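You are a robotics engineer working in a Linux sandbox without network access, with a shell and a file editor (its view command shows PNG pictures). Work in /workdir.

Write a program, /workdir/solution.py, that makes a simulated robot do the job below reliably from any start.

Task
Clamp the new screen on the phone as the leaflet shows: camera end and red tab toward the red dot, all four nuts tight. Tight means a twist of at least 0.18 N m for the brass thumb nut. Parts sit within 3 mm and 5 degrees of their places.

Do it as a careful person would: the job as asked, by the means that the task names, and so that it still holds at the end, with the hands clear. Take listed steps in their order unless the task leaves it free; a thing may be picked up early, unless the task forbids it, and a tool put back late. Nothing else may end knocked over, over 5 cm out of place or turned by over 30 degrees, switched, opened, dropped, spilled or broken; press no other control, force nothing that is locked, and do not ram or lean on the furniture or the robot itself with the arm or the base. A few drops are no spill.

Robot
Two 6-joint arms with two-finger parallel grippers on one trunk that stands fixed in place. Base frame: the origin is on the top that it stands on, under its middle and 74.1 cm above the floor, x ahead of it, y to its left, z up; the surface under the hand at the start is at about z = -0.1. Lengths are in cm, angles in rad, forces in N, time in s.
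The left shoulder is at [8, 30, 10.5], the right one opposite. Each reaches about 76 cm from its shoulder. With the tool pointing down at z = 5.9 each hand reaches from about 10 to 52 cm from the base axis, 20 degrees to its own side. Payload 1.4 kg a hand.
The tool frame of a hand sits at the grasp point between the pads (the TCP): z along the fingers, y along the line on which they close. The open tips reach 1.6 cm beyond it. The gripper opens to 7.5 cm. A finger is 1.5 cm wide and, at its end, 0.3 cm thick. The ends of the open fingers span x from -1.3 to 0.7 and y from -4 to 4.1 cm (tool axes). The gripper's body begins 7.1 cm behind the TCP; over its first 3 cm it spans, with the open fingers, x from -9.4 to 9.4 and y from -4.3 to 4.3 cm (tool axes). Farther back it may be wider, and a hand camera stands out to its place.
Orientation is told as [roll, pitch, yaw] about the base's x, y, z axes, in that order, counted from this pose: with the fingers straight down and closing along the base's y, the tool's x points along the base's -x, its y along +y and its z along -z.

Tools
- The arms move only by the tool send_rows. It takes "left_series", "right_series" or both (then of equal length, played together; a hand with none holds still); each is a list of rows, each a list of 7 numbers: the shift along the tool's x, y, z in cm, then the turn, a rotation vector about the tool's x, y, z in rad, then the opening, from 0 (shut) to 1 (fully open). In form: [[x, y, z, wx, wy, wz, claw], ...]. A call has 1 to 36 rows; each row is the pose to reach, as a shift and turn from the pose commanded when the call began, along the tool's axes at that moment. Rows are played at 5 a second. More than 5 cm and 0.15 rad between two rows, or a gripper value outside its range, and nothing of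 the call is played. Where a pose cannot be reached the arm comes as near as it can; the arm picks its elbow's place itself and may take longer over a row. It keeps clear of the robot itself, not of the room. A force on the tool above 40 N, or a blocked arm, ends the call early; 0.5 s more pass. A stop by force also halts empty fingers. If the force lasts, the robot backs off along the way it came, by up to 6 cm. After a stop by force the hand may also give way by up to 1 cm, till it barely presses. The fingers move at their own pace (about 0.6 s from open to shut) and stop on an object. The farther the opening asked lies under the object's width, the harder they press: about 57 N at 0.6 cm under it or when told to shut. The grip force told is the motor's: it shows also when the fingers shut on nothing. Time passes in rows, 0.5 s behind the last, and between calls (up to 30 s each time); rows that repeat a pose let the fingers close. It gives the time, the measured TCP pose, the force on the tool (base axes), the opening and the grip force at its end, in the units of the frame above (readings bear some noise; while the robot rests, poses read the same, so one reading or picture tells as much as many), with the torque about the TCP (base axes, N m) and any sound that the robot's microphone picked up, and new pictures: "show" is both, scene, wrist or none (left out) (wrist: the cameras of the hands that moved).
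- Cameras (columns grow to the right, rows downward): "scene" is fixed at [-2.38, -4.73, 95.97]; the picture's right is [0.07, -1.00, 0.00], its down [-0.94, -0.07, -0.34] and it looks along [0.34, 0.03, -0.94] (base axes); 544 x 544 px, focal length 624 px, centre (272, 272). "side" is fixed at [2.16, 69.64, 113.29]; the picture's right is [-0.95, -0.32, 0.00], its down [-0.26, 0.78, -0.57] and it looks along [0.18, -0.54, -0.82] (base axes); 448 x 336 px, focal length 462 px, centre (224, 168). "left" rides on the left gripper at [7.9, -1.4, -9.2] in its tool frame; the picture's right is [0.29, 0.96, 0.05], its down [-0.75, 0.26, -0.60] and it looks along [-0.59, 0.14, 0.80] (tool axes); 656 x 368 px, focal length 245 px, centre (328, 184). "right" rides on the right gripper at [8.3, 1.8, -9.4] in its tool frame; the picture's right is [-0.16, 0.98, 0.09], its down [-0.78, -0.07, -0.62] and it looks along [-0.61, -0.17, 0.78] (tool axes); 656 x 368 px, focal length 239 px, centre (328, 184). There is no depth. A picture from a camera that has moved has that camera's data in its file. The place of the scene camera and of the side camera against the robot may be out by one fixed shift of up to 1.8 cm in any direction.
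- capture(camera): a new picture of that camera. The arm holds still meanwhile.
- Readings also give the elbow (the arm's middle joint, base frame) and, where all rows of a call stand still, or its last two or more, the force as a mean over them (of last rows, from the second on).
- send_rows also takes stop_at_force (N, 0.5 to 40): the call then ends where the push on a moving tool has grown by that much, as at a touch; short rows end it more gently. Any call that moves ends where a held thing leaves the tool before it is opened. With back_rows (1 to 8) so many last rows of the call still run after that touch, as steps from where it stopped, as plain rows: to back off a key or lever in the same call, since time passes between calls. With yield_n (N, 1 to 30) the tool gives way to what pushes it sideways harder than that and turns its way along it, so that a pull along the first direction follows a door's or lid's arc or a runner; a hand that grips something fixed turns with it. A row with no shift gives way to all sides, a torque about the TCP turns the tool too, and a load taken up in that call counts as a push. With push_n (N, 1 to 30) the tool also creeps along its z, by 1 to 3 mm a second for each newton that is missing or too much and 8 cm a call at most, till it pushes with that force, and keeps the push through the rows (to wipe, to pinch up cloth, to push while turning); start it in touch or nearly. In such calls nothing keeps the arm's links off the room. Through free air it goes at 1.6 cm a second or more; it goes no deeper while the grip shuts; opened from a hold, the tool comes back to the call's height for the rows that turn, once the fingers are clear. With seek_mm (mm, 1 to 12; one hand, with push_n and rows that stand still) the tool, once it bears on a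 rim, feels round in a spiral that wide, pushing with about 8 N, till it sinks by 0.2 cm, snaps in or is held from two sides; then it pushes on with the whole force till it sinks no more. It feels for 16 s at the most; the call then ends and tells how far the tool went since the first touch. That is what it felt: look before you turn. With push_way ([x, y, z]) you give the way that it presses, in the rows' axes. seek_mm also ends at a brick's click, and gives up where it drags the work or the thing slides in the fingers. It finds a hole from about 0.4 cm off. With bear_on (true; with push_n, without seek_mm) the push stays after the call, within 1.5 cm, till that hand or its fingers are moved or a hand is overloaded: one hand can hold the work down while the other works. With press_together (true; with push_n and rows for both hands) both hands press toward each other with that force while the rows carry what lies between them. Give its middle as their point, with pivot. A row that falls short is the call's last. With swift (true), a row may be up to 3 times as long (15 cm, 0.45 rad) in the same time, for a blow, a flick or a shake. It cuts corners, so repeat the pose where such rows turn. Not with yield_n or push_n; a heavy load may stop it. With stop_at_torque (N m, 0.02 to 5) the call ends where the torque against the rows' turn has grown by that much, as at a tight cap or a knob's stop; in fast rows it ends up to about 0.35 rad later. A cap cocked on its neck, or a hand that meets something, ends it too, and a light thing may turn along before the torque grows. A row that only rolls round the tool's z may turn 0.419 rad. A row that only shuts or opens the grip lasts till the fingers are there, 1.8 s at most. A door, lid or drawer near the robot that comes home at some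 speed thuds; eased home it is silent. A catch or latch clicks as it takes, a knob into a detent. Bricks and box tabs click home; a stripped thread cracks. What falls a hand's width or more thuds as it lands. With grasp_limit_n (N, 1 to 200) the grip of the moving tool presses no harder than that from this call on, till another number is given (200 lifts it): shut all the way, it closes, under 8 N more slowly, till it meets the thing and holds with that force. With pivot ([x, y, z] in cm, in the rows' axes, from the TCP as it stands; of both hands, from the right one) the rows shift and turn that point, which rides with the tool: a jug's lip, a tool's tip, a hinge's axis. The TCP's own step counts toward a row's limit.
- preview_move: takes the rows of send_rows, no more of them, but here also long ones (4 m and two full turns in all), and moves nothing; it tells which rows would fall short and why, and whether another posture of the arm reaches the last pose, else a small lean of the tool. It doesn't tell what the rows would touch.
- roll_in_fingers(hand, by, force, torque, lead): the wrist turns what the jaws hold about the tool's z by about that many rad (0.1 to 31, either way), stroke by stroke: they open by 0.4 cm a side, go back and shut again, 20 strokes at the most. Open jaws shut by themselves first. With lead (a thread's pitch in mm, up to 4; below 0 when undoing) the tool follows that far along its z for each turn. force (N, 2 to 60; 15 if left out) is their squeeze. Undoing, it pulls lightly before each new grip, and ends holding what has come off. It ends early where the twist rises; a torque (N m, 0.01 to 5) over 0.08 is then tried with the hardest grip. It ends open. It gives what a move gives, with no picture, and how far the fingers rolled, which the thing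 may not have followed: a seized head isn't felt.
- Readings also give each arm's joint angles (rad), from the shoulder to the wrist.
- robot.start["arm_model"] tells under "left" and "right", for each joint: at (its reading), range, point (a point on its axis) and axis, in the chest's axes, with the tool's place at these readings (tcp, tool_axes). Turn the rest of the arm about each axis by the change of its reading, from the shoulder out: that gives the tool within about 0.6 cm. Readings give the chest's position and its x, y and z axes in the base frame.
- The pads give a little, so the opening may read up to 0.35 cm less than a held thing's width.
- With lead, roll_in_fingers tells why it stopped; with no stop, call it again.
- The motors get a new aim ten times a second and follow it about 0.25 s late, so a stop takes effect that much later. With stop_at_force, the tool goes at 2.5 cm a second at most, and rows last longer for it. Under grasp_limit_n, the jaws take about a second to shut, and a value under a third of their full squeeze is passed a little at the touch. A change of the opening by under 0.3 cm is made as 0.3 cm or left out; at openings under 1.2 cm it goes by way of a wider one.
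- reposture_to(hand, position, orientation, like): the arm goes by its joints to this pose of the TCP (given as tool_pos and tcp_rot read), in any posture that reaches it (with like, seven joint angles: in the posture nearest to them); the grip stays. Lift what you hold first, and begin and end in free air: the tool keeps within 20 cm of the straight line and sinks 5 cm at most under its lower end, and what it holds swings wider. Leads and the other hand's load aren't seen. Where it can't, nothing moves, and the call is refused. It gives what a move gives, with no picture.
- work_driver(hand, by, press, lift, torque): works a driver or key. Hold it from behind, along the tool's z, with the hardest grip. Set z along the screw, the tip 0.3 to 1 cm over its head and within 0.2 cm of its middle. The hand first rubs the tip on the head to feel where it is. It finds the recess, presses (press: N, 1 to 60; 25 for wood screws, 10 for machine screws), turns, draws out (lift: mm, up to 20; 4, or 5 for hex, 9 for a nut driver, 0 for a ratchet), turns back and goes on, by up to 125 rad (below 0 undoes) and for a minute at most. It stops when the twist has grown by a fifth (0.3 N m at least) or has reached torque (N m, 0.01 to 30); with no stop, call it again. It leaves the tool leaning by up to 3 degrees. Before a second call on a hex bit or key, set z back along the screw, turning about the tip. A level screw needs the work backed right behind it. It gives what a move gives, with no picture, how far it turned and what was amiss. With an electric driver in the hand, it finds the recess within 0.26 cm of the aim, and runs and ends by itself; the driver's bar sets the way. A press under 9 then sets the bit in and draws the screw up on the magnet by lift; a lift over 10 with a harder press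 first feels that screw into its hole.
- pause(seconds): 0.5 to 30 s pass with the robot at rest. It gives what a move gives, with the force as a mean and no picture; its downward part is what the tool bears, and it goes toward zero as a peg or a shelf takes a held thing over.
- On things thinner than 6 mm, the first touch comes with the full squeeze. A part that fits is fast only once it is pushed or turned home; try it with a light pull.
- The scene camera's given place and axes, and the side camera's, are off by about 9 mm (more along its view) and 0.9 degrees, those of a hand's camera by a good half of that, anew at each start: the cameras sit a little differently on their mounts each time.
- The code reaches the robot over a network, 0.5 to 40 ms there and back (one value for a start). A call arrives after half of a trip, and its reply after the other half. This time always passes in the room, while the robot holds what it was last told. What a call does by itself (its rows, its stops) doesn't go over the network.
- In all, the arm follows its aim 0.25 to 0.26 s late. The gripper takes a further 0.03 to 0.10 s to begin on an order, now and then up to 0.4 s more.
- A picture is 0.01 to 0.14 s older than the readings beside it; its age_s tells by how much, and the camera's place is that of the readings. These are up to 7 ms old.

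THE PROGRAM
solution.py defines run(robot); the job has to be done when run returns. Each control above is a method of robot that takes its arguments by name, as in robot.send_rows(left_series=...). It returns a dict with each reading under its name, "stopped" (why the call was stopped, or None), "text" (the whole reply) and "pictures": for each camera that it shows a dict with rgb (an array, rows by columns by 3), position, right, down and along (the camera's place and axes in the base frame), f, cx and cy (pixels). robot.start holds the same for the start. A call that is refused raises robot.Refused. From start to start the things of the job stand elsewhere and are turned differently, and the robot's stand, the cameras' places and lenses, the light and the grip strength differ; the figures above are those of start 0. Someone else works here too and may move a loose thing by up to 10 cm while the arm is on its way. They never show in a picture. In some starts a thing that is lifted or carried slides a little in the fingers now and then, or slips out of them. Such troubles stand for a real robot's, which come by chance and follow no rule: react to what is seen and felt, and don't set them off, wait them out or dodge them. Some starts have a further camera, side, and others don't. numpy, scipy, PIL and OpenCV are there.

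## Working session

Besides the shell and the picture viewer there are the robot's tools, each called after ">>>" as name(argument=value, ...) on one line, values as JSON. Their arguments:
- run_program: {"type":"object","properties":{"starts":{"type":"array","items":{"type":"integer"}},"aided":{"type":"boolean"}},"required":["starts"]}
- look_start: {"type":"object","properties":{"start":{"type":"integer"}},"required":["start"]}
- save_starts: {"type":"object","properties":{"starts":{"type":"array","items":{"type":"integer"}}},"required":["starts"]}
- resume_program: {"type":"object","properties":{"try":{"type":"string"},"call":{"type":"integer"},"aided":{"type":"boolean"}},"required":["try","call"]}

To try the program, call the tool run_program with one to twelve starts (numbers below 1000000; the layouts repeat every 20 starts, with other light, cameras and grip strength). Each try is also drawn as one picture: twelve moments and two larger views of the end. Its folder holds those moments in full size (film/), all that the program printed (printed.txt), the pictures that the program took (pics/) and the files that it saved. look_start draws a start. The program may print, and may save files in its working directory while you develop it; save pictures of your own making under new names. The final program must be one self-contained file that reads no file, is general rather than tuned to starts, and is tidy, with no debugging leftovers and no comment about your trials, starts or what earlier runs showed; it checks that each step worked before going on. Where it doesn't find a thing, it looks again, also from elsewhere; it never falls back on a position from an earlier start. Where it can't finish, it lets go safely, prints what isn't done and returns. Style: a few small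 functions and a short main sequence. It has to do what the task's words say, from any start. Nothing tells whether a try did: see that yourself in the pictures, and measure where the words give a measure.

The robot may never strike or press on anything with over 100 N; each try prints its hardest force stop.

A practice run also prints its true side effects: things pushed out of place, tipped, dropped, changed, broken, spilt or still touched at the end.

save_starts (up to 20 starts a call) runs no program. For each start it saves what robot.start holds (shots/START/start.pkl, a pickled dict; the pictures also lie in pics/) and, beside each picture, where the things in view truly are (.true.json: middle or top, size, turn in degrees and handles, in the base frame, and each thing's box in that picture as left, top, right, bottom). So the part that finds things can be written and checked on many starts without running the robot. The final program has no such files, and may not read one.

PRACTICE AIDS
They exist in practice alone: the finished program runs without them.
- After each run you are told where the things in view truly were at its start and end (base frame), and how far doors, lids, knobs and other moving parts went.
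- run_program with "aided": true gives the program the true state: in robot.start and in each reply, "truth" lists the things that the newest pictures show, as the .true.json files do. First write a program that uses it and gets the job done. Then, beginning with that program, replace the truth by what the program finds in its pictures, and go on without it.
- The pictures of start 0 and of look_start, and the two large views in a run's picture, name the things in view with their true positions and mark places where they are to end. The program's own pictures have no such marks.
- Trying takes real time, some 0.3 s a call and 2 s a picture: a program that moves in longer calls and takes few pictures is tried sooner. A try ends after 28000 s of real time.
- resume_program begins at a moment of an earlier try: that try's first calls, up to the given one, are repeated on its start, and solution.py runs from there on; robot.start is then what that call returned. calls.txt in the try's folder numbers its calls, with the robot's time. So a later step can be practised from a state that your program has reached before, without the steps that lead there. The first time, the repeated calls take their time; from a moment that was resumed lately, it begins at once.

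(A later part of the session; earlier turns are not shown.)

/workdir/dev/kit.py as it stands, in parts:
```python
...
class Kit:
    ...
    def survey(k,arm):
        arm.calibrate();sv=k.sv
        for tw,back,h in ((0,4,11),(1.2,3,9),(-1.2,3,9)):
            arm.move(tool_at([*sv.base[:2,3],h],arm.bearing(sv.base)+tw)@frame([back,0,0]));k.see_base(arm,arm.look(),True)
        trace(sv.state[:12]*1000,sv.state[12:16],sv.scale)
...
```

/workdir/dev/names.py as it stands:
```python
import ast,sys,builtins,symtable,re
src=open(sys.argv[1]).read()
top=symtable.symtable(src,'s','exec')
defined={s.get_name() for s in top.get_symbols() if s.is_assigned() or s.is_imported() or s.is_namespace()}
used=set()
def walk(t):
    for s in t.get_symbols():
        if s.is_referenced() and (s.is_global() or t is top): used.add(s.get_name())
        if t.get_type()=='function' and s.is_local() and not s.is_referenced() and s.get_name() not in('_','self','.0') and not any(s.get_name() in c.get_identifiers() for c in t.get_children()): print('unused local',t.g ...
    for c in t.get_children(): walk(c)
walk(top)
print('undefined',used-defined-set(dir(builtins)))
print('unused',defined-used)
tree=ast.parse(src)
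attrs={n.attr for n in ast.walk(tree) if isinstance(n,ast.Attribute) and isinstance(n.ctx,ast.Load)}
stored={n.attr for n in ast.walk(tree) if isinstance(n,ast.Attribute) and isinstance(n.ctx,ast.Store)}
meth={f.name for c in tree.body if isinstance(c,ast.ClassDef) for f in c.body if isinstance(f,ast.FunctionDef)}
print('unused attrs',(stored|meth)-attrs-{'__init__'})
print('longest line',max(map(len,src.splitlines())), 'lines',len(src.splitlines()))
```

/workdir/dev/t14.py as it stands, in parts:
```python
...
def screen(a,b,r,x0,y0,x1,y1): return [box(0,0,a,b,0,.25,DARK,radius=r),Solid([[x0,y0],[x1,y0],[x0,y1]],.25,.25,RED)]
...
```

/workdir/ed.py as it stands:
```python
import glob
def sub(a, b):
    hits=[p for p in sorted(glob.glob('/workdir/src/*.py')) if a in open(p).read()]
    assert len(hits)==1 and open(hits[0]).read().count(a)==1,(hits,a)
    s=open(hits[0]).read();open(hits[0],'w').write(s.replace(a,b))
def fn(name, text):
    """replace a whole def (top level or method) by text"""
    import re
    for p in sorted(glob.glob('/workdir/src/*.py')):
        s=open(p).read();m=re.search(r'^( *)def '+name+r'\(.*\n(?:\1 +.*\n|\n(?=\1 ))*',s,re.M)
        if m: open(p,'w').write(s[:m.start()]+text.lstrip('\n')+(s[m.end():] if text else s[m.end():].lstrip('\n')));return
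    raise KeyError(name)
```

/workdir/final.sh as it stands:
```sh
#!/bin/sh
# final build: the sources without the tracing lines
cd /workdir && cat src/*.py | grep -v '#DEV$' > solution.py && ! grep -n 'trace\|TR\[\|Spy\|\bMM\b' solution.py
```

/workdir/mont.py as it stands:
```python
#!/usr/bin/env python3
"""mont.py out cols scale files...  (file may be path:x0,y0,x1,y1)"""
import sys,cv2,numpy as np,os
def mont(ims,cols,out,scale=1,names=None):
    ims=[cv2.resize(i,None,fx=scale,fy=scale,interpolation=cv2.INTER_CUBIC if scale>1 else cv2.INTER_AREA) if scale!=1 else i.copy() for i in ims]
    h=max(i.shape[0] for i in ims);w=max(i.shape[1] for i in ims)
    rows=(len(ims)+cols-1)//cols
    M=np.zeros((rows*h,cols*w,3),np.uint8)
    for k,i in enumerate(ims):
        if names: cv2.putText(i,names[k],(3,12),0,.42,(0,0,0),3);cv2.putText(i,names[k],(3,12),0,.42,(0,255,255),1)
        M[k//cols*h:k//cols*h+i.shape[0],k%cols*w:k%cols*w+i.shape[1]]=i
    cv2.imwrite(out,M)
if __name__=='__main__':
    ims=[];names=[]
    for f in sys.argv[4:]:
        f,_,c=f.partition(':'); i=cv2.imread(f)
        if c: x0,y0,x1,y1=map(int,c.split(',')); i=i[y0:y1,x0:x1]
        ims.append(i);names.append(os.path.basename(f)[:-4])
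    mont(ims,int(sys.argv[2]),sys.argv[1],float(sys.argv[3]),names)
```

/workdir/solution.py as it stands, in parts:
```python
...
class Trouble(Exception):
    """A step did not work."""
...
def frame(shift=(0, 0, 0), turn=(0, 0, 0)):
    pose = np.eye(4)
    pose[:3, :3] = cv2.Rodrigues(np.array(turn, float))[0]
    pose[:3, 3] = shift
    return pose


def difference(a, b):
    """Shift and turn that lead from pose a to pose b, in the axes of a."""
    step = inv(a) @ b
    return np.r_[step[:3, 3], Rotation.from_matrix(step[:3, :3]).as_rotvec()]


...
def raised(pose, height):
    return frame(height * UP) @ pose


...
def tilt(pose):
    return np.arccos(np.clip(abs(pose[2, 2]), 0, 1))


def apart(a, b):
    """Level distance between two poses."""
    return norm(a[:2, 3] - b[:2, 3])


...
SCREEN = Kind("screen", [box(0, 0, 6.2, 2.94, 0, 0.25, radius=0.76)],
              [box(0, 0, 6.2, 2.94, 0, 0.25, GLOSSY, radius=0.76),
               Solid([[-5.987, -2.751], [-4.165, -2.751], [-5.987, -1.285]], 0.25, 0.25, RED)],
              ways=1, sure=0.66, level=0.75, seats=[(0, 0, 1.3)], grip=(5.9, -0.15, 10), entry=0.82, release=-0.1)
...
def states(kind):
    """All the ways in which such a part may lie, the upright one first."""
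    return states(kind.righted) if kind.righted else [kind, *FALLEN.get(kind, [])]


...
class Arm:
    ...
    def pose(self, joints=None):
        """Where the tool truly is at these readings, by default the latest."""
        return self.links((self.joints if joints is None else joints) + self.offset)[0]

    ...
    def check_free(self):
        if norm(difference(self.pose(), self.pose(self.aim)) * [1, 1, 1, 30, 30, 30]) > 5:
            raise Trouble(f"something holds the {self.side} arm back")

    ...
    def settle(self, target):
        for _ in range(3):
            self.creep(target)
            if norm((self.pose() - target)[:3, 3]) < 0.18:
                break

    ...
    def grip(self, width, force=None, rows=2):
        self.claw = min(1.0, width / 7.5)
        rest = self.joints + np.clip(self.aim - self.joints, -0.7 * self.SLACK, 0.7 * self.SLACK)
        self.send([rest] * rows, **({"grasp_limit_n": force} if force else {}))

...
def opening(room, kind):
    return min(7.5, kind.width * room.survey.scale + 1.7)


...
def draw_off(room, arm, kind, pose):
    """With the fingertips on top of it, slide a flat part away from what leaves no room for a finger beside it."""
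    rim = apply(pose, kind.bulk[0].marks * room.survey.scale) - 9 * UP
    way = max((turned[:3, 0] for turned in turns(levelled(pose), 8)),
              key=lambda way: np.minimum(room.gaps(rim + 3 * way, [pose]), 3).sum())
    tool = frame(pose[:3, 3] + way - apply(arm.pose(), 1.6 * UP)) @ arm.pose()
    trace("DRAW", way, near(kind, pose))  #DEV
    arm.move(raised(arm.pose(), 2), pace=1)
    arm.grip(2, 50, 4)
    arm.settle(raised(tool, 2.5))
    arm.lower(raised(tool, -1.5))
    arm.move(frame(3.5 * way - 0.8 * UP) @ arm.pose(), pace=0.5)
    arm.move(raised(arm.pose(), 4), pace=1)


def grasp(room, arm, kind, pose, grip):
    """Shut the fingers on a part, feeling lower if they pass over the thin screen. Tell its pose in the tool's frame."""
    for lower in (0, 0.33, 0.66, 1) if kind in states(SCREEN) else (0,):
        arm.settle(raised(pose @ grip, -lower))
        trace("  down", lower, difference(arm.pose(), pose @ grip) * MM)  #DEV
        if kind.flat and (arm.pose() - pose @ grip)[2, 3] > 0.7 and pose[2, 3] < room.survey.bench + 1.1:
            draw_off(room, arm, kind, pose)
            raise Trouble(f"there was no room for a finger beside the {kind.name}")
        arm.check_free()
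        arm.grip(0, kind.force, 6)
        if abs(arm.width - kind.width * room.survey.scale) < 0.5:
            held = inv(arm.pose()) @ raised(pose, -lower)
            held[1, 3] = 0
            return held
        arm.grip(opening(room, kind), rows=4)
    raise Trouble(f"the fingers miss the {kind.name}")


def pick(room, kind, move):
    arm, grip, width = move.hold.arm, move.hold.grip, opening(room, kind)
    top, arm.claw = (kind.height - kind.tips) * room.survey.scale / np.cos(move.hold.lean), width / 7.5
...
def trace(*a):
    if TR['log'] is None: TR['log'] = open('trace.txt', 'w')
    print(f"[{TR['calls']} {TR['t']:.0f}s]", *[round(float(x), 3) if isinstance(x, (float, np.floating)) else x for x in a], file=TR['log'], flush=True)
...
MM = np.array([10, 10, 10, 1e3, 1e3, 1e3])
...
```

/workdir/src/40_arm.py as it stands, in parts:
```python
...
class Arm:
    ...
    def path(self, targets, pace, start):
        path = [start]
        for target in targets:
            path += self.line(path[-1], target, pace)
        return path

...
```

```bash
cd /workdir && PYTHONPATH=. python3 - <<'EOF'
from ed import *
fn('grasp','''
def grasp(room, arm, kind, pose, grip):
    """Shut the fingers on a part, feeling lower if they pass over the thin screen. Tell its pose in the tool's frame."""
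    slides = kind.flat and tilt(pose) < 0.2 and apart(pose, room.survey.base) > 7.5
    for lower in (0, 0.33, 0.66, 1) if kind in states(SCREEN) else (0,):
        arm.settle(raised(pose @ grip, -lower))
        trace("  down", lower, difference(arm.pose(), pose @ grip) * MM)  #DEV
        if slides and (arm.pose() - pose @ grip)[2, 3] > 0.7:
            break
        arm.check_free()
        arm.grip(0, kind.force, 6)
        if abs(arm.width - kind.width * room.survey.scale) < 0.5:
            held = inv(arm.pose()) @ raised(pose, -lower)
            held[1, 3] = 0
            return held
        arm.grip(opening(room, kind), rows=4)
    if slides:
        draw_off(room, arm, kind, pose)
    raise Trouble(f"the fingers get no hold of the {kind.name}")
''')
sub("arm.lower(raised(tool, -1.5))","arm.lower(raised(tool, -3))")
EOF
./final.sh; python3 dev/names.py solution.py | tail -4; wc -l solution.py; cp solution.py old/solution_045.py; cp -r src old/src_045
```

```text
undefined set()
unused {'run'}
unused attrs set()
longest line 138 lines 1524
1524 solution.py
```

>>> run_program(starts=[112,113,114,115,116,117,118,119,120,121,122,123])

```text
start 112: the program ran to its end; ended at 1473 s after 984 calls; force stops 0; side effects: none; picture: runs/045_start112/film.png
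truly, at the start (base frame, cm): press base middle [22.1, -10.2, 2.6], turned -75.0 degrees; screenless phone middle [28.7, 21.4, 1.6], turned 170.0 degrees; red-tabbed screen middle [28.7, 30.8, 1.3], turned 173.0 degrees; orange press pad middle [45.2, 26.5, 0.2], turned -110.0 degrees; press plate middle [43.0, 4.3, 1.3], turned -90.0 degrees; white stop sleeve middle [8.9, -17.1, 1.0], turned -138.0 degrees; white stop sleeve middle [31.4, -6.5, 1.0], turned -106.0 degrees; white stop sleeve middle [30.8, 13.0, 1.0], turned 153.0 degrees; white stop sleeve middle [36.2, 14.5, 1.0], turned -35.0 degrees; brass thumb nut middle [13.0, -23.3, 0.4], turned -21.0 degrees; brass thumb nut middle [45.1, -30.0, 0.4], turned -138.0 degrees; brass thumb nut middle [17.4, -27.8, 0.4], turned 125.0 degrees; brass thumb nut middle [33.0, -23.8, 0.4], turned -43.0 degrees; green button middle [37.1, 41.1, 0.2], turned -102.0 degrees; charge gauge middle [29.7, 45.9, 1.1], turned -89.0 degrees; torch block middle [40.2, 51.0, 0.5], turned -137.0 degrees
truly, at the end (base frame, cm): press base middle [22.1, -10.3, 2.6], turned -75.0 degrees; screenless phone middle [22.1, -10.2, 2.1], turned -75.0 degrees; red-tabbed screen middle [22.1, -10.3, 2.5], turned -75.0 degrees; orange press pad middle [22.2, -10.4, 3.2], turned 105.0 degrees; press plate middle [22.2, -10.2, 5.3], turned -75.0 degrees; white stop sleeve middle [19.0, -16.2, 2.4], turned 173.0 degrees; white stop sleeve middle [27.9, -13.9, 2.4], turned 151.0 degrees; white stop sleeve middle [25.3, -4.2, 2.4], turned 60.0 degrees; white stop sleeve middle [16.3, -6.6, 2.4], turned 33.0 degrees; brass thumb nut middle [16.4, -6.6, 5.3], turned 38.0 degrees; brass thumb nut middle [25.3, -4.2, 5.3], turned -133.0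 degrees; brass thumb nut middle [27.9, -13.9, 5.3], turned -163.0 degrees; brass thumb nut middle [19.0, -16.3, 5.3], turned -2.0 degrees; corner guard middle [20.4, 42.1, 0.7], turned -128.0 degrees; green button middle [37.1, 41.1, 0.2], turned -102.0 degrees
Trying again, as the sleeve is not where it was.
Trying again, as the right arm was stopped (out of reach).
The screen is clamped; the nuts are tight at 0.39 0.47 0.38 0.42 N m.

start 113: the program ran to its end; ended at 1776 s after 1296 calls; force stops 0; side effects: none; picture: runs/045_start113/film.png
truly, at the start (base frame, cm): press base middle [19.8, -4.0, 2.0], turned -174.0 degrees; screenless phone middle [19.0, 22.7, 1.1], turned -162.0 degrees; red-tabbed screen middle [20.9, 31.5, 0.9], turned -173.0 degrees; orange press pad middle [31.1, 26.5, -0.3], turned -91.0 degrees; press plate middle [37.2, 9.6, 0.8], turned -87.0 degrees; white stop sleeve middle [33.8, -22.6, 0.5], turned 49.0 degrees; white stop sleeve middle [40.2, -16.7, 0.5], turned 117.0 degrees; white stop sleeve middle [20.5, -26.1, 0.5], turned -65.0 degrees; white stop sleeve middle [40.0, -10.9, 0.5], turned -45.0 degrees; brass thumb nut middle [11.5, -19.3, -0.1], turned 36.0 degrees; brass thumb nut middle [24.1, -20.3, -0.1], turned -178.0 degrees; brass thumb nut middle [32.9, -12.3, -0.1], turned -55.0 degrees; brass thumb nut middle [16.6, -25.5, -0.1], turned 170.0 degrees; green button middle [32.4, 52.8, -0.3], turned -32.0 degrees; charge gauge middle [20.7, 46.9, 0.7], turned -87.0 degrees; screen press leaflet middle [54.8, 5.4, 11.8], turned -86.0 degrees
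truly, at the end (base frame, cm): press base middle [19.8, -4.1, 2.0], turned -174.0 degrees; screenless phone middle [19.7, -4.0, 1.5], turned -174.0 degrees; red-tabbed screen middle [19.7, -4.1, 1.9], turned -174.0 degrees; orange press pad middle [19.7, -4.2, 2.5], turned -174.0 degrees; press plate middle [19.7, -4.0, 4.5], turned 6.0 degrees; white stop sleeve middle [24.9, -7.8, 1.8], turned -15.0 degrees; white stop sleeve middle [24.0, 0.7, 1.8], turned -170.0 degrees; white stop sleeve middle [14.6, -0.3, 1.8], turned -113.0 degrees; white stop sleeve middle [15.5, -8.9, 1.8], turned -124.0 degrees; brass thumb nut middle [14.6, -0.2, 4.6], turned 70.0 degrees; brass thumb nut middle [15.5, -8.9, 4.6], turned -169.0 degrees; brass thumb nut middle [24.9, -7.9, 4.6], turned -40.0 degrees; brass thumb nut middle [24.0, 0.8, 4.6], turned -115.0 degrees; corner guard middle [8.8, 46.5, 0.2], turned -37.0 degrees
Trying again, as the left arm was stopped (stopped in row 5 (left hand): the held thing left the tool; the commanded pose is now the measured one).
Trying again, as the sleeve is not where it was.
Trying again, as the right arm was stopped (stopped in row 6 (right hand): the held thing left the tool; the commanded pose is now the measured one).
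Trying again, as the right arm was stopped (out of reach).
Trying again, as the right arm was stopped (out of reach).
The screen is clamped; the nuts are tight at 0.34 0.31 0.36 0.47 N m.

start 114: the program ran to its end; ended at 1512 s after 888 calls; force stops 0; side effects: none; picture: runs/045_start114/film.png
truly, at the start (base frame, cm): press base middle [22.4, -0.8, 2.1], turned 12.0 degrees; screenless phone middle [31.5, 23.1, 1.1], turned -166.0 degrees; red-tabbed screen middle [26.8, 33.9, 0.9], turned -179.0 degrees; orange press pad middle [47.1, 25.8, -0.2], turned -91.0 degrees; press plate middle [47.4, 3.6, 0.8], turned -177.0 degrees; white stop sleeve middle [46.4, -8.9, 0.5], turned -41.0 degrees; white stop sleeve middle [52.1, -10.8, 0.5], turned -121.0 degrees; white stop sleeve middle [22.5, -11.1, 0.5], turned 52.0 degrees; white stop sleeve middle [38.9, -20.5, 0.5], turned -67.0 degrees; brass thumb nut middle [23.8, -21.7, -0.1], turned -82.0 degrees; brass thumb nut middle [31.7, 8.9, -0.1], turned 70.0 degrees; brass thumb nut middle [29.0, -16.1, -0.1], turned 125.0 degrees; brass thumb nut middle [35.7, -13.2, -0.1], turned 42.0 degrees; green button middle [35.6, 45.7, -0.2], turned -92.0 degrees; charge gauge middle [29.0, 49.6, 0.6], turned -84.0 degrees; torch block middle [34.7, 53.3, 0.1], turned 133.0 degrees
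truly, at the end (base frame, cm): press base middle [22.3, -0.8, 2.1], turned 12.0 degrees; screenless phone middle [22.3, -0.8, 1.6], turned 12.0 degrees; red-tabbed screen middle [22.3, -0.8, 2.0], turned 12.0 degrees; orange press pad middle [22.4, -0.8, 2.6], turned 12.0 degrees; press plate middle [22.3, -0.7, 4.7], turned -168.0 degrees; white stop sleeve middle [18.6, -6.2, 1.9], turned 127.0 degrees; white stop sleeve middle [27.9, -4.1, 1.9], turned 81.0 degrees; white stop sleeve middle [26.1, 4.6, 1.9], turned 156.0 degrees; white stop sleeve middle [16.7, 2.5, 1.9], turned -108.0 degrees; brass thumb nut middle [26.1, 4.6, 4.7], turned 162.0 degrees; brass thumb nut middle [16.7, 2.5, 4.7], turned 107.0 degrees; brass thumb nut middle [28.0, -4.1, 4.7], turned -67.0 degrees; brass thumb nut middle [18.6, -6.1, 4.7], turned -55.0 degrees; charge gauge middle [29.0, 49.6, 0.6], turned -84.0 degrees; corner guard middle [14.3, 58.8, 0.3], turned -117.0 degrees; torch block middle [34.7, 53.3, 0.1], turned 133.0 degrees
The screen is clamped; the nuts are tight at 0.40 0.32 0.33 0.35 N m.

start 115: the program ran to its end; ended at 1795 s after 1292 calls; force stops 0; side effects: none; picture: runs/045_start115/film.png
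truly, at the start (base frame, cm): press base middle [19.7, -0.9, 2.1], turned 92.0 degrees; screenless phone middle [21.6, 19.1, 1.2], turned 179.0 degrees; red-tabbed screen middle [19.7, 30.5, 1.0], turned -158.0 degrees; orange press pad middle [36.6, 28.1, -0.2], turned -58.0 degrees; press plate middle [37.1, -2.3, 0.8], turned 97.0 degrees; white stop sleeve middle [6.5, -13.7, 0.6], turned -44.0 degrees; white stop sleeve middle [30.5, 17.9, 0.6], turned 149.0 degrees; white stop sleeve middle [10.0, -10.5, 0.6], turned 127.0 degrees; white stop sleeve middle [12.5, -22.3, 0.6], turned 136.0 degrees; brass thumb nut middle [4.4, 7.7, -0.1], turned 160.0 degrees; brass thumb nut middle [27.5, -16.7, -0.1], turned 84.0 degrees; brass thumb nut middle [40.6, -14.4, -0.1], turned 46.0 degrees; brass thumb nut middle [30.2, -26.9, -0.1], turned -37.0 degrees; green button middle [32.5, 47.9, -0.2], turned -117.0 degrees; screen press leaflet middle [56.3, 7.1, 12.3], turned -83.0 degrees; lamp lens middle [34.8, 60.6, -0.1], turned -74.0 degrees
truly, at the end (base frame, cm): press base middle [19.7, -0.9, 2.1], turned 93.0 degrees; screenless phone middle [19.8, -0.9, 1.6], turned 93.0 degrees; red-tabbed screen middle [19.8, -1.0, 2.0], turned 93.0 degrees; orange press pad middle [19.9, -1.0, 2.6], turned -87.0 degrees; press plate middle [19.7, -0.9, 4.6], turned 94.0 degrees; white stop sleeve middle [24.4, -5.5, 1.9], turned -129.0 degrees; white stop sleeve middle [15.1, 3.5, 1.9], turned 21.0 degrees; white stop sleeve middle [15.7, -5.9, 1.9], turned 6.0 degrees; brass thumb nut middle [15.6, -5.9, 4.7], turned 28.0 degrees; brass thumb nut middle [23.8, 4.0, 4.7], turned -73.0 degrees; brass thumb nut middle [24.3, -5.4, 4.7], turned 174.0 degrees; brass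 thumb nut middle [15.1, 3.6, 4.7], turned -114.0 degrees; charge gauge middle [19.4, 45.4, 0.7], turned -83.0 degrees; torch block middle [25.6, 51.8, 0.2], turned -177.0 degrees; corner guard middle [13.8, 44.5, 0.4], turned -38.0 degrees; corner guard middle [7.7, 45.0, 0.4], turned -107.0 degrees
Trying again, as the sleeve is not where it was.
The screen is clamped; the nuts are tight at 0.33 0.41 0.44 0.36 N m.

start 116: the program ran to its end; ended at 1675 s after 1211 calls; force stops 0; side effects: none; picture: runs/045_start116/film.png
truly, at the start (base frame, cm): press base middle [27.0, 7.2, 2.1], turned -88.0 degrees; screenless phone middle [27.3, 22.1, 1.1], turned -175.0 degrees; red-tabbed screen middle [25.6, 32.6, 0.9], turned -148.0 degrees; orange press pad middle [38.0, 33.7, -0.3], turned -96.0 degrees; press plate middle [41.8, 9.6, 0.8], turned -90.0 degrees; white stop sleeve middle [13.9, 2.3, 0.5], turned 145.0 degrees; white stop sleeve middle [42.0, 23.4, 0.5], turned 2.0 degrees; white stop sleeve middle [27.8, -10.1, 0.5], turned -7.0 degrees; white stop sleeve middle [33.1, -8.4, 0.5], turned 109.0 degrees; brass thumb nut middle [35.7, -12.9, -0.1], turned 146.0 degrees; brass thumb nut middle [12.7, 15.5, -0.1], turned 106.0 degrees; brass thumb nut middle [27.6, -16.5, -0.1], turned -159.0 degrees; brass thumb nut middle [19.0, -20.5, -0.1], turned 87.0 degrees; green button middle [31.0, 47.3, -0.3], turned -44.0 degrees; charge gauge middle [25.3, 47.9, 0.7], turned -85.0 degrees; torch block middle [28.6, 53.2, 0.1], turned -160.0 degrees
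truly, at the end (base frame, cm): press base middle [27.1, 7.2, 2.1], turned -88.0 degrees; screenless phone middle [27.1, 7.2, 1.6], turned -89.0 degrees; red-tabbed screen middle [27.0, 7.2, 2.0], turned -89.0 degrees; orange press pad middle [27.1, 7.3, 2.7], turned 91.0 degrees; press plate middle [27.0, 7.3, 4.8], turned -89.0 degrees; white stop sleeve middle [22.4, 12.0, 1.9], turned 80.0 degrees; white stop sleeve middle [31.5, 12.3, 1.9], turned 94.0 degrees; white stop sleeve middle [31.7, 2.4, 1.9], turned 86.0 degrees; white stop sleeve middle [22.6, 2.1, 1.9], turned 46.0 degrees; brass thumb nut middle [22.6, 2.1, 4.8], turned -163.0 degrees; brass thumb nut middle [22.4, 12.0, 4.8], turned 67.0 degrees; brass thumb nut middle [31.8, 2.4, 4.8], turned -130.0 degrees; brass thumb nut middle [31.5, 12.3, 4.8], turned 93.0 degrees; charge gauge middle [25.3, 47.9, 0.7], turned -85.0 degrees; corner guard middle [20.4, 51.4, 0.2], turned -71.0 degrees; red fuse middle [24.8, 53.5, 0.7], turned -85.0 degrees
The screen is clamped; the nuts are tight at 0.35 0.40 0.35 0.39 N m.

start 117: the program ran to its end; ended at 1644 s after 1115 calls; force stops 0; side effects: none; picture: runs/045_start117/film.png
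truly, at the start (base frame, cm): press base middle [17.2, -2.1, 2.1], turned 14.0 degrees; screenless phone middle [27.9, 13.2, 1.0], turned 179.0 degrees; red-tabbed screen middle [26.5, 23.5, 0.7], turned -176.0 degrees; orange press pad middle [40.7, 17.3, -0.4], turned -80.0 degrees; press plate middle [39.8, -1.1, 0.8], turned -52.0 degrees; white stop sleeve middle [13.7, -21.7, 0.5], turned 74.0 degrees; white stop sleeve middle [35.4, -15.7, 0.5], turned -49.0 degrees; white stop sleeve middle [25.7, -33.5, 0.5], turned -175.0 degrees; white stop sleeve middle [18.8, -19.0, 0.5], turned 19.0 degrees; brass thumb nut middle [25.7, -24.2, -0.2], turned 142.0 degrees; brass thumb nut middle [32.0, -20.3, -0.2], turned 110.0 degrees; brass thumb nut middle [47.3, -28.9, -0.2], turned -77.0 degrees; brass thumb nut middle [41.7, -24.2, -0.2], turned -100.0 degrees; green button middle [35.1, 33.6, -0.4], turned -43.0 degrees; charge gauge middle [25.5, 39.4, 0.5], turned -83.0 degrees; lamp lens middle [42.2, 50.0, -0.4], turned -115.0 degrees
truly, at the end (base frame, cm): press base middle [17.2, -2.1, 2.1], turned 14.0 degrees; screenless phone middle [17.2, -2.1, 1.5], turned 14.0 degrees; red-tabbed screen middle [17.2, -2.1, 2.0], turned 14.0 degrees; press plate middle [17.2, -2.2, 4.9], turned 14.0 degrees; white stop sleeve middle [13.3, -7.9, 1.9], turned 173.0 degrees; white stop sleeve middle [11.1, 1.3, 1.9], turned 57.0 degrees; white stop sleeve middle [21.1, 3.7, 1.9], turned 174.0 degrees; white stop sleeve middle [23.3, -5.5, 1.9], turned 149.0 degrees; brass thumb nut middle [21.1, 3.8, 5.0], turned -39.0 degrees; brass thumb nut middle [11.1, 1.3, 5.0], turned -170.0 degrees; brass thumb nut middle [13.3, -7.9, 5.0], turned 153.0 degrees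; brass thumb nut middle [23.4, -5.5, 5.0], turned 73.0 degrees; charge gauge middle [25.5, 39.4, 0.5], turned -83.0 degrees; corner guard middle [18.7, 31.7, 0.1], turned -139.0 degrees; green button middle [35.1, 33.6, -0.4], turned -43.0 degrees
Trying again, as the sleeve needs another grip.
Trying again, as the right arm was stopped (out of reach).
Trying again, as the right arm was stopped (stopped in row 6 (right hand): the held thing left the tool; the commanded pose is now the measured one).
Trying again, as the nut lies another way round.
Trying again, as the nut lies another way round.
The screen is clamped; the nuts are tight at 0.36 0.37 0.33 0.32 N m.

start 118: the program ran to its end; ended at 1952 s after 1487 calls; force stops 0; side effects: none; picture: runs/045_start118/film.png
truly, at the start (base frame, cm): press base middle [31.7, 10.4, 2.9], turned -87.0 degrees; screenless phone middle [29.5, 28.5, 1.8], turned 180.0 degrees; red-tabbed screen middle [26.7, 37.2, 1.6], turned 174.0 degrees; orange press pad middle [43.9, 37.4, 0.5], turned -47.0 degrees; press plate middle [47.1, 12.6, 1.6], turned 92.0 degrees; white stop sleeve middle [21.7, 11.2, 1.3], turned 65.0 degrees; white stop sleeve middle [16.1, 22.7, 1.3], turned -25.0 degrees; white stop sleeve middle [34.8, -8.7, 1.3], turned 52.0 degrees; white stop sleeve middle [38.5, -19.6, 1.3], turned -98.0 degrees; brass thumb nut middle [17.8, -1.1, 0.6], turned 98.0 degrees; brass thumb nut middle [47.6, -16.3, 0.6], turned 176.0 degrees; brass thumb nut middle [19.9, -9.7, 0.6], turned -83.0 degrees; brass thumb nut middle [35.8, -13.8, 0.6], turned -7.0 degrees; green button middle [41.0, 52.0, 0.4], turned -51.0 degrees; screen press leaflet middle [64.5, 14.2, 12.5], turned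 -84.0 degrees; lamp lens middle [45.0, 61.5, 0.5], turned -88.0 degrees
truly, at the end (base frame, cm): press base middle [31.6, 10.4, 2.9], turned -87.0 degrees; screenless phone middle [31.7, 10.4, 2.4], turned -87.0 degrees; red-tabbed screen middle [31.6, 10.5, 2.9], turned -87.0 degrees; orange press pad middle [31.5, 10.4, 3.5], turned -87.0 degrees; press plate middle [31.7, 10.4, 5.7], turned 93.0 degrees; white stop sleeve middle [26.7, 15.4, 2.7], turned -155.0 degrees; white stop sleeve middle [36.0, 15.9, 2.7], turned -165.0 degrees; white stop sleeve middle [36.6, 5.6, 2.7], turned 33.0 degrees; brass thumb nut middle [26.6, 15.3, 5.7], turned -32.0 degrees; brass thumb nut middle [36.1, 15.8, 5.7], turned -166.0 degrees; brass thumb nut middle [36.6, 5.6, 5.7], turned -174.0 degrees; brass thumb nut middle [27.2, 5.1, 5.7], turned -116.0 degrees; corner guard middle [22.8, 52.0, 1.0], turned -109.0 degrees; charge gauge middle [28.4, 53.7, 1.3], turned -84.0 degrees; torch block middle [33.7, 57.8, 0.8], turned 149.0 degrees; green button middle [41.0, 52.0, 0.4], turned -51.0 degrees
Trying again, as the left arm was stopped (stopped in row 5 (left hand): the held thing left the tool; the commanded pose is now the measured one).
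Trying again, as the left arm was stopped (stopped in row 5 (left hand): the held thing left the tool; the commanded pose is now the measured one).
Trying again, as the right arm was stopped (stopped in row 7 (right hand): the held thing left the tool; the commanded pose is now the measured one).
Trying again, as the nut is not where it was.
The screen is clamped; the nuts are tight at 0.46 0.41 0.31 0.34 N m.

start 119: the program ran to its end; ended at 1603 s after 1293 calls; force stops 0; side effects: none; picture: runs/045_start119/film.png
truly, at the start (base frame, cm): press base middle [22.6, 9.9, 2.6], turned -92.0 degrees; screenless phone middle [21.0, 25.5, 1.5], turned -178.0 degrees; red-tabbed screen middle [22.2, 34.7, 1.3], turned 167.0 degrees; orange press pad middle [37.6, 26.8, 0.2], turned -65.0 degrees; press plate middle [36.9, 8.7, 1.3], turned -98.0 degrees; white stop sleeve middle [23.1, -9.3, 1.0], turned 68.0 degrees; white stop sleeve middle [12.3, -9.4, 1.0], turned 97.0 degrees; white stop sleeve middle [10.1, 6.2, 1.0], turned -10.0 degrees; white stop sleeve middle [7.3, -7.2, 1.0], turned -166.0 degrees; brass thumb nut middle [29.5, -4.2, 0.3], turned -138.0 degrees; brass thumb nut middle [13.8, -5.2, 0.3], turned 97.0 degrees; brass thumb nut middle [20.8, -3.8, 0.3], turned -164.0 degrees; brass thumb nut middle [34.5, -7.0, 0.3], turned 161.0 degrees; green button middle [34.4, 45.0, 0.2], turned -77.0 degrees; torch block middle [37.3, 53.1, 0.4], turned -165.0 degrees; screen press leaflet middle [54.8, 6.8, 12.2], turned -93.0 degrees
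truly, at the end (base frame, cm): press base middle [22.6, 9.9, 2.6], turned -92.0 degrees; screenless phone middle [22.6, 10.0, 2.1], turned -92.0 degrees; red-tabbed screen middle [22.6, 9.9, 2.6], turned -92.0 degrees; orange press pad middle [22.6, 10.0, 3.2], turned -92.0 degrees; press plate middle [22.6, 9.9, 5.4], turned -91.0 degrees; white stop sleeve middle [27.2, 4.7, 2.4], turned -2.0 degrees; white stop sleeve middle [27.5, 14.8, 2.4], turned 55.0 degrees; white stop sleeve middle [17.8, 5.0, 2.4], turned 52.0 degrees; white stop sleeve middle [18.1, 15.2, 2.4], turned -82.0 degrees; brass thumb nut middle [27.1, 4.7, 5.4], turned 108.0 degrees; brass thumb nut middle [17.8, 4.9, 5.4], turned -5.0 degrees; brass thumb nut middle [18.0, 15.2, 5.4], turned 121.0 degrees; brass thumb nut middle [27.4, 14.9, 5.4], turned 11.0 degrees; charge gauge middle [25.1, 51.2, 1.0], turned -93.0 degrees; corner guard middle [12.4, 50.7, 0.7], turned -110.0 degrees; green button middle [34.4, 45.0, 0.2], turned -77.0 degrees
Trying again, as the screen needs another grip.
Trying again, as the left arm was stopped (stopped in row 19 (left hand): the held thing left the tool; the commanded pose is now the measured one).
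Trying again, as the sleeve is not where it was.
Trying again, as the left arm was stopped (out of reach).
Trying again, as the nut does not go in.
The screen is clamped; the nuts are tight at 0.32 0.35 0.31 0.40 N m.

start 120: the program ran to its end; ended at 1611 s after 1019 calls; force stops 0; side effects: none; picture: runs/045_start120/film.png
truly, at the start (base frame, cm): press base middle [24.8, 5.1, 2.5], turned -131.0 degrees; screenless phone middle [24.7, 23.9, 1.7], turned -179.0 degrees; red-tabbed screen middle [22.8, 32.3, 1.5], turned -166.0 degrees; orange press pad middle [42.3, 21.8, 0.3], turned -59.0 degrees; press plate middle [43.1, 4.3, 1.3], turned -94.0 degrees; white stop sleeve middle [19.5, -18.3, 1.1], turned 99.0 degrees; white stop sleeve middle [36.3, -24.1, 1.1], turned 125.0 degrees; white stop sleeve middle [27.9, -14.1, 1.1], turned -25.0 degrees; white stop sleeve middle [49.7, -13.3, 1.1], turned 177.0 degrees; brass thumb nut middle [36.5, -11.2, 0.5], turned 141.0 degrees; brass thumb nut middle [44.7, -13.9, 0.5], turned 37.0 degrees; brass thumb nut middle [61.8, -15.3, 0.5], turned 41.0 degrees; brass thumb nut middle [44.7, -9.6, 0.5], turned 28.0 degrees; screen press leaflet middle [60.7, 11.3, 12.9], turned -77.0 degrees; lamp lens middle [35.3, 64.7, 0.4], turned -79.0 degrees
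truly, at the end (base frame, cm): press base middle [24.8, 5.1, 2.5], turned -131.0 degrees; screenless phone middle [24.9, 5.1, 2.0], turned -131.0 degrees; red-tabbed screen middle [24.9, 5.1, 2.5], turned -131.0 degrees; orange press pad middle [24.7, 5.1, 3.1], turned -131.0 degrees; press plate middle [24.9, 5.1, 5.0], turned -131.0 degrees; white stop sleeve middle [24.7, 11.4, 2.3], turned 55.0 degrees; white stop sleeve middle [18.6, 4.4, 2.3], turned 114.0 degrees; white stop sleeve middle [31.1, 5.8, 2.3], turned 71.0 degrees; white stop sleeve middle [25.0, -1.2, 2.3], turned 6.0 degrees; brass thumb nut middle [24.6, 11.4, 5.1], turned 2.0 degrees; brass thumb nut middle [25.0, -1.2, 5.1], turned 104.0 degrees; brass thumb nut middle [31.1, 5.8, 5.1], turned 155.0 degrees; brass thumb nut middle [18.6, 4.4, 5.1], turned -155.0 degrees; corner guard middle [8.4, 47.3, 0.9], turned -50.0 degrees; power bank shell middle [13.0, 78.1, 1.8], turned -78.0 degrees
The screen is clamped; the nuts are tight at 0.49 0.42 0.41 0.40 N m.

start 121: the program ran to its end; ended at 1961 s after 1597 calls; force stops 0; side effects: none; picture: runs/045_start121/film.png
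truly, at the start (base frame, cm): press base middle [31.4, 12.2, 2.4], turned -77.0 degrees; screenless phone middle [27.2, 28.8, 1.3], turned -167.0 degrees; red-tabbed screen middle [22.9, 37.0, 1.1], turned 167.0 degrees; orange press pad middle [43.4, 33.6, -0.1], turned -95.0 degrees; press plate middle [45.6, 16.2, 1.1], turned 103.0 degrees; white stop sleeve middle [24.4, -7.0, 0.8], turned -97.0 degrees; white stop sleeve middle [14.6, -1.1, 0.8], turned -116.0 degrees; white stop sleeve middle [30.9, -11.8, 0.8], turned -110.0 degrees; white stop sleeve middle [21.2, 0.8, 0.8], turned -34.0 degrees; brass thumb nut middle [13.3, -22.8, 0.1], turned -146.0 degrees; brass thumb nut middle [15.3, 8.8, 0.1], turned -155.0 degrees; brass thumb nut middle [26.6, -19.6, 0.1], turned -22.0 degrees; brass thumb nut middle [41.3, -6.4, 0.1], turned -29.0 degrees; screen press leaflet middle [62.7, 17.6, 12.1], turned -79.0 degrees; green button middle [28.9, 49.4, -0.1], turned -113.0 degrees; charge gauge middle [23.1, 53.3, 0.8], turned -79.0 degrees
truly, at the end (base frame, cm): press base middle [31.3, 12.2, 2.4], turned -77.0 degrees; screenless phone middle [31.3, 12.3, 1.9], turned -77.0 degrees; red-tabbed screen middle [31.3, 12.3, 2.3], turned -77.0 degrees; orange press pad middle [31.3, 12.3, 3.0], turned -78.0 degrees; press plate middle [31.3, 12.3, 5.2], turned 103.0 degrees; white stop sleeve middle [37.0, 8.3, 2.2], turned -143.0 degrees; white stop sleeve middle [25.6, 16.2, 2.2], turned -168.0 degrees; white stop sleeve middle [27.8, 6.2, 2.2], turned -10.0 degrees; white stop sleeve middle [34.8, 18.3, 2.2], turned -67.0 degrees; brass thumb nut middle [25.6, 16.2, 5.2], turned 52.0 degrees; brass thumb nut middle [34.8, 18.3, 5.2], turned -15.0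 degrees; brass thumb nut middle [27.9, 6.1, 5.2], turned 151.0 degrees; brass thumb nut middle [37.1, 8.3, 5.2], turned -10.0 degrees; charge gauge middle [23.1, 53.3, 0.8], turned -79.0 degrees; corner guard middle [17.5, 55.9, 0.4], turned -36.0 degrees; corner guard middle [11.1, 50.7, 0.4], turned -90.0 degrees
Trying again, as the left arm was stopped (stopped in row 6 (left hand): the held thing left the tool; the commanded pose is now the measured one).
The screen is clamped; the nuts are tight at 0.33 0.39 0.42 0.34 N m.

start 122: the program ran to its end; ended at 1535 s after 1051 calls; force stops 0; side effects: none; picture: runs/045_start122/film.png
truly, at the start (base frame, cm): press base middle [22.5, 12.9, 2.3], turned 6.0 degrees; screenless phone middle [33.2, 26.7, 1.0], turned 163.0 degrees; red-tabbed screen middle [32.8, 39.0, 0.8], turned -178.0 degrees; orange press pad middle [46.8, 29.2, -0.3], turned -94.0 degrees; press plate middle [43.4, 7.3, 0.9], turned -92.0 degrees; white stop sleeve middle [30.8, -0.5, 0.6], turned 125.0 degrees; white stop sleeve middle [26.7, -15.9, 0.6], turned -115.0 degrees; white stop sleeve middle [39.1, -21.2, 0.6], turned -179.0 degrees; white stop sleeve middle [22.3, -3.2, 0.6], turned -42.0 degrees; brass thumb nut middle [15.8, -20.6, -0.1], turned 10.0 degrees; brass thumb nut middle [38.2, -9.8, -0.1], turned 55.0 degrees; brass thumb nut middle [45.8, -8.6, -0.1], turned 93.0 degrees; brass thumb nut middle [52.0, -15.0, -0.1], turned 40.0 degrees; corner guard middle [30.7, 51.7, 0.2], turned -89.0 degrees; charge gauge middle [36.3, 54.1, 0.5], turned -95.0 degrees; torch block middle [40.4, 55.8, -0.1], turned -162.0 degrees
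truly, at the end (base frame, cm): press base middle [22.6, 12.8, 2.3], turned 5.0 degrees; screenless phone middle [22.6, 12.8, 1.7], turned 5.0 degrees; red-tabbed screen middle [22.7, 12.8, 2.2], turned 5.0 degrees; orange press pad middle [22.6, 12.9, 2.9], turned -175.0 degrees; press plate middle [22.6, 12.7, 5.2], turned 5.0 degrees; white stop sleeve middle [17.6, 7.5, 2.1], turned -164.0 degrees; white stop sleeve middle [28.4, 8.3, 2.1], turned -19.0 degrees; white stop sleeve middle [27.6, 18.3, 2.1], turned 90.0 degrees; brass thumb nut middle [27.6, 18.2, 5.3], turned 4.0 degrees; brass thumb nut middle [16.8, 17.3, 5.3], turned 62.0 degrees; brass thumb nut middle [28.4, 8.3, 5.3], turned 26.0 degrees; brass thumb nut middle [17.7, 7.4, 5.3], turned 98.0 degrees; corner guard middle [30.7, 51.7, 0.2], turned -89.0 degrees; charge gauge middle [36.3, 54.1, 0.5], turned -95.0 degrees; corner guard middle [24.7, 67.2, 0.2], turned -75.0 degrees; torch block middle [40.4, 55.8, -0.1], turned -162.0 degrees
The screen is clamped; the nuts are tight at 0.41 0.37 0.49 0.35 N m.

start 123: the program ran to its end; ended at 1735 s after 1212 calls; force stops 0; side effects: none; picture: runs/045_start123/film.png
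truly, at the start (base frame, cm): press base middle [26.0, 5.3, 2.8], turned 3.0 degrees; screenless phone middle [31.1, 18.4, 1.6], turned 167.0 degrees; red-tabbed screen middle [31.8, 27.7, 1.4], turned 178.0 degrees; orange press pad middle [41.6, 29.5, 0.3], turned -89.0 degrees; press plate middle [44.8, 3.3, 1.4], turned -88.0 degrees; white stop sleeve middle [44.4, -7.7, 1.1], turned 171.0 degrees; white stop sleeve middle [42.9, 14.9, 1.1], turned 130.0 degrees; white stop sleeve middle [25.5, -16.9, 1.1], turned -153.0 degrees; white stop sleeve middle [39.0, -23.2, 1.1], turned -105.0 degrees; brass thumb nut middle [12.0, -17.7, 0.4], turned 29.0 degrees; brass thumb nut middle [20.2, 16.1, 0.4], turned 121.0 degrees; brass thumb nut middle [32.7, -7.5, 0.4], turned 79.0 degrees; brass thumb nut middle [26.5, -6.4, 0.4], turned -107.0 degrees; green button middle [37.0, 45.4, 0.2], turned -40.0 degrees; torch block middle [44.3, 45.2, 0.5], turned 149.0 degrees; charge gauge middle [32.1, 45.9, 1.1], turned -91.0 degrees
truly, at the end (base frame, cm): press base middle [26.0, 5.4, 2.8], turned 3.0 degrees; screenless phone middle [26.0, 5.4, 2.3], turned 3.0 degrees; red-tabbed screen middle [26.0, 5.4, 2.8], turned 3.0 degrees; orange press pad middle [26.0, 5.3, 3.4], turned 3.0 degrees; press plate middle [25.9, 5.4, 5.7], turned 3.0 degrees; white stop sleeve middle [20.8, 0.2, 2.6], turned 87.0 degrees; white stop sleeve middle [20.4, 10.0, 2.6], turned -178.0 degrees; white stop sleeve middle [31.0, 10.6, 2.6], turned -44.0 degrees; white stop sleeve middle [31.6, 0.8, 2.6], turned 14.0 degrees; brass thumb nut middle [31.6, 0.7, 5.8], turned 174.0 degrees; brass thumb nut middle [20.3, 10.1, 5.8], turned 7.0 degrees; brass thumb nut middle [20.8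, 0.2, 5.8], turned -101.0 degrees; brass thumb nut middle [31.1, 10.6, 5.8], turned 32.0 degrees; corner guard middle [26.7, 49.2, 0.7], turned -60.0 degrees; corner guard middle [27.4, 43.6, 0.7], turned -47.0 degrees; charge gauge middle [32.1, 45.9, 1.1], turned -91.0 degrees
Trying again, as the right arm was stopped (stopped in row 8 (right hand): the held thing left the tool; the commanded pose is now the measured one).
Trying again, as the left arm was stopped (stopped in row 18 (left hand): the held thing left the tool; the commanded pose is now the measured one).
Trying again, as the nut does not go in.
The screen is clamped; the nuts are tight at 0.33 0.45 0.52 0.50 N m.
```

```bash
cd /workdir; head -c 600 runs/045_start115/calls.txt; ls runs/045_start115/film runs/045_start115 | tr '\n' ' '; ls runs/045_start115/pics | grep png | tr '\n' ' ' | cut -c1-600; for s in 112 113 117 119; do grep -n 'out of reach' runs/045_start$s/calls.txt | cut -c1-400 | head -3; done
```

```text
1 3.6 s send_rows
2 5.8 s send_rows
3 5.8 s capture
4 6.3 s capture
5 7.0 s capture
6 7.1 s capture
7 11.2 s send_rows
8 11.2 s capture
9 15.0 s send_rows
10 15.1 s capture
11 20.1 s send_rows
12 20.2 s capture
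13 20.3 s capture
14 24.6 s send_rows
15 29.9 s send_rows
16 29.9 s capture
17 33.5 s send_rows
18 33.5 s capture
19 38.6 s send_rows
20 38.6 s capture
21 38.8 s capture
22 47.2 s send_rows
23 47.2 s capture
24 53.5 s send_rows
25 53.5 s capture
26 55.3 s send_rows
27 55.4 s capture
28 57.0 s send_rows
29 58.7 s send_rows
30 60.5 s send_rows
31 60.5 s capture
32 64.9 s send_rows
33 65.0runs/045_start115: calls.txt film film.png pics printed.txt solution.py  runs/045_start115/film: 00_0s.png 01_53s.png 02_118s.png 03_201s.png 04_348s.png 05_437s.png 06_588s.png 07_820s.png 08_1129s.png 09_1318s.png 10_1540s.png 11_1795s.png 000_left.png 000_right.png 000_scene.png 000_side.png 004_scene.png 005_scene.png 006_scene.png 007_right.png 009_right.png 012_right.png 015_right.png 016_left.png 020_left.png 022_left.png 025_left.png 026_scene.png 029_scene.png 032_left.png 034_left.png 039_left.png 042_left.png 045_left.png 055_left.png 059_left.png 060_scene.png 087_scene.png 089_left.png 092_left.png 099_left.png 1000_right.png 1008_right.png 1015_right.png 1024_right.png 102_left.png 1031_right.png 104_left.png 1071_right.png 1110_right.png 1148_left.png 114_left.png 1152_left.png 1160_left.png 1166_left.png 1172_left.
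```

View /workdir/runs/045_start115/film.png

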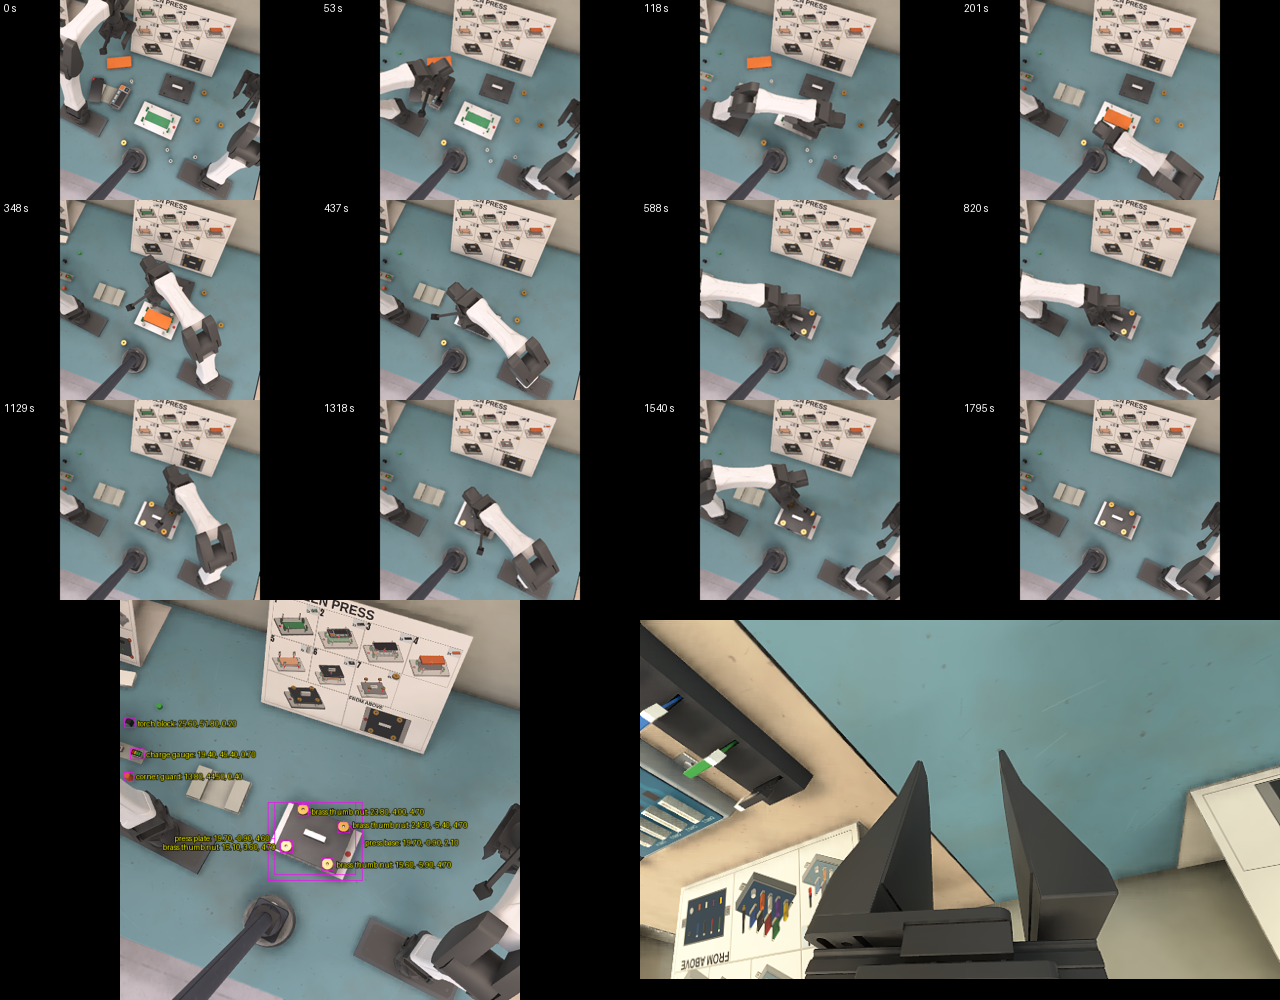

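```bash
cd /workdir && cat > dev/before_plate.py <<'EOF'
import sys,glob,os,cv2,numpy as np
fs=[]
for run in sys.argv[1:]:
    P=sorted(glob.glob(f'/workdir/runs/{run}/pics/*.png'),key=lambda f:int(os.path.basename(f).split('_')[0]))
    def orange(f):
        h=cv2.cvtColor(cv2.imread(f),cv2.COLOR_BGR2HSV); m=((h[...,0]>5)&(h[...,0]<17)&(h[...,1]>130)&(h[...,2]>110)).astype(np.uint8)
        return cv2.erode(m[150:],np.ones((15,15))).sum()
    last=max(i for i,f in enumerate(P) if 'scene' in f and orange(f)>0)
    hand=[f for f in P[last:] if 'scene' not in f and cv2.erode(((lambda h:(h[...,0]>5)&(h[...,0]<17)&(h[...,1]>130)&(h[...,2]>110))(cv2.cvtColor(cv2.imread(f),cv2.COLOR_BGR2HSV))).astype(np.uint8),np.ones((65,65))).sum()>1500]
    out=f'/workdir/v/{run}.png'; cv2.imwrite(out,cv2.imread(hand[-2] if len(hand)>1 else P[last])); fs.append(out); print(run,hand[-2:])
os.system('/workdir/mont.py /workdir/v/m.png 2 1 '+' '.join(fs))
EOF
python3 dev/before_plate.py 045_start115 045_start117 045_start118 045_start122
```

```text
045_start115 ['/workdir/runs/045_start115/pics/439_right.png']
045_start117 ['/workdir/runs/045_start117/pics/437_right.png', '/workdir/runs/045_start117/pics/462_right.png']
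045_start118 ['/workdir/runs/045_start118/pics/590_left.png', '/workdir/runs/045_start118/pics/592_left.png']
045_start122 ['/workdir/runs/045_start122/pics/488_left.png']
```

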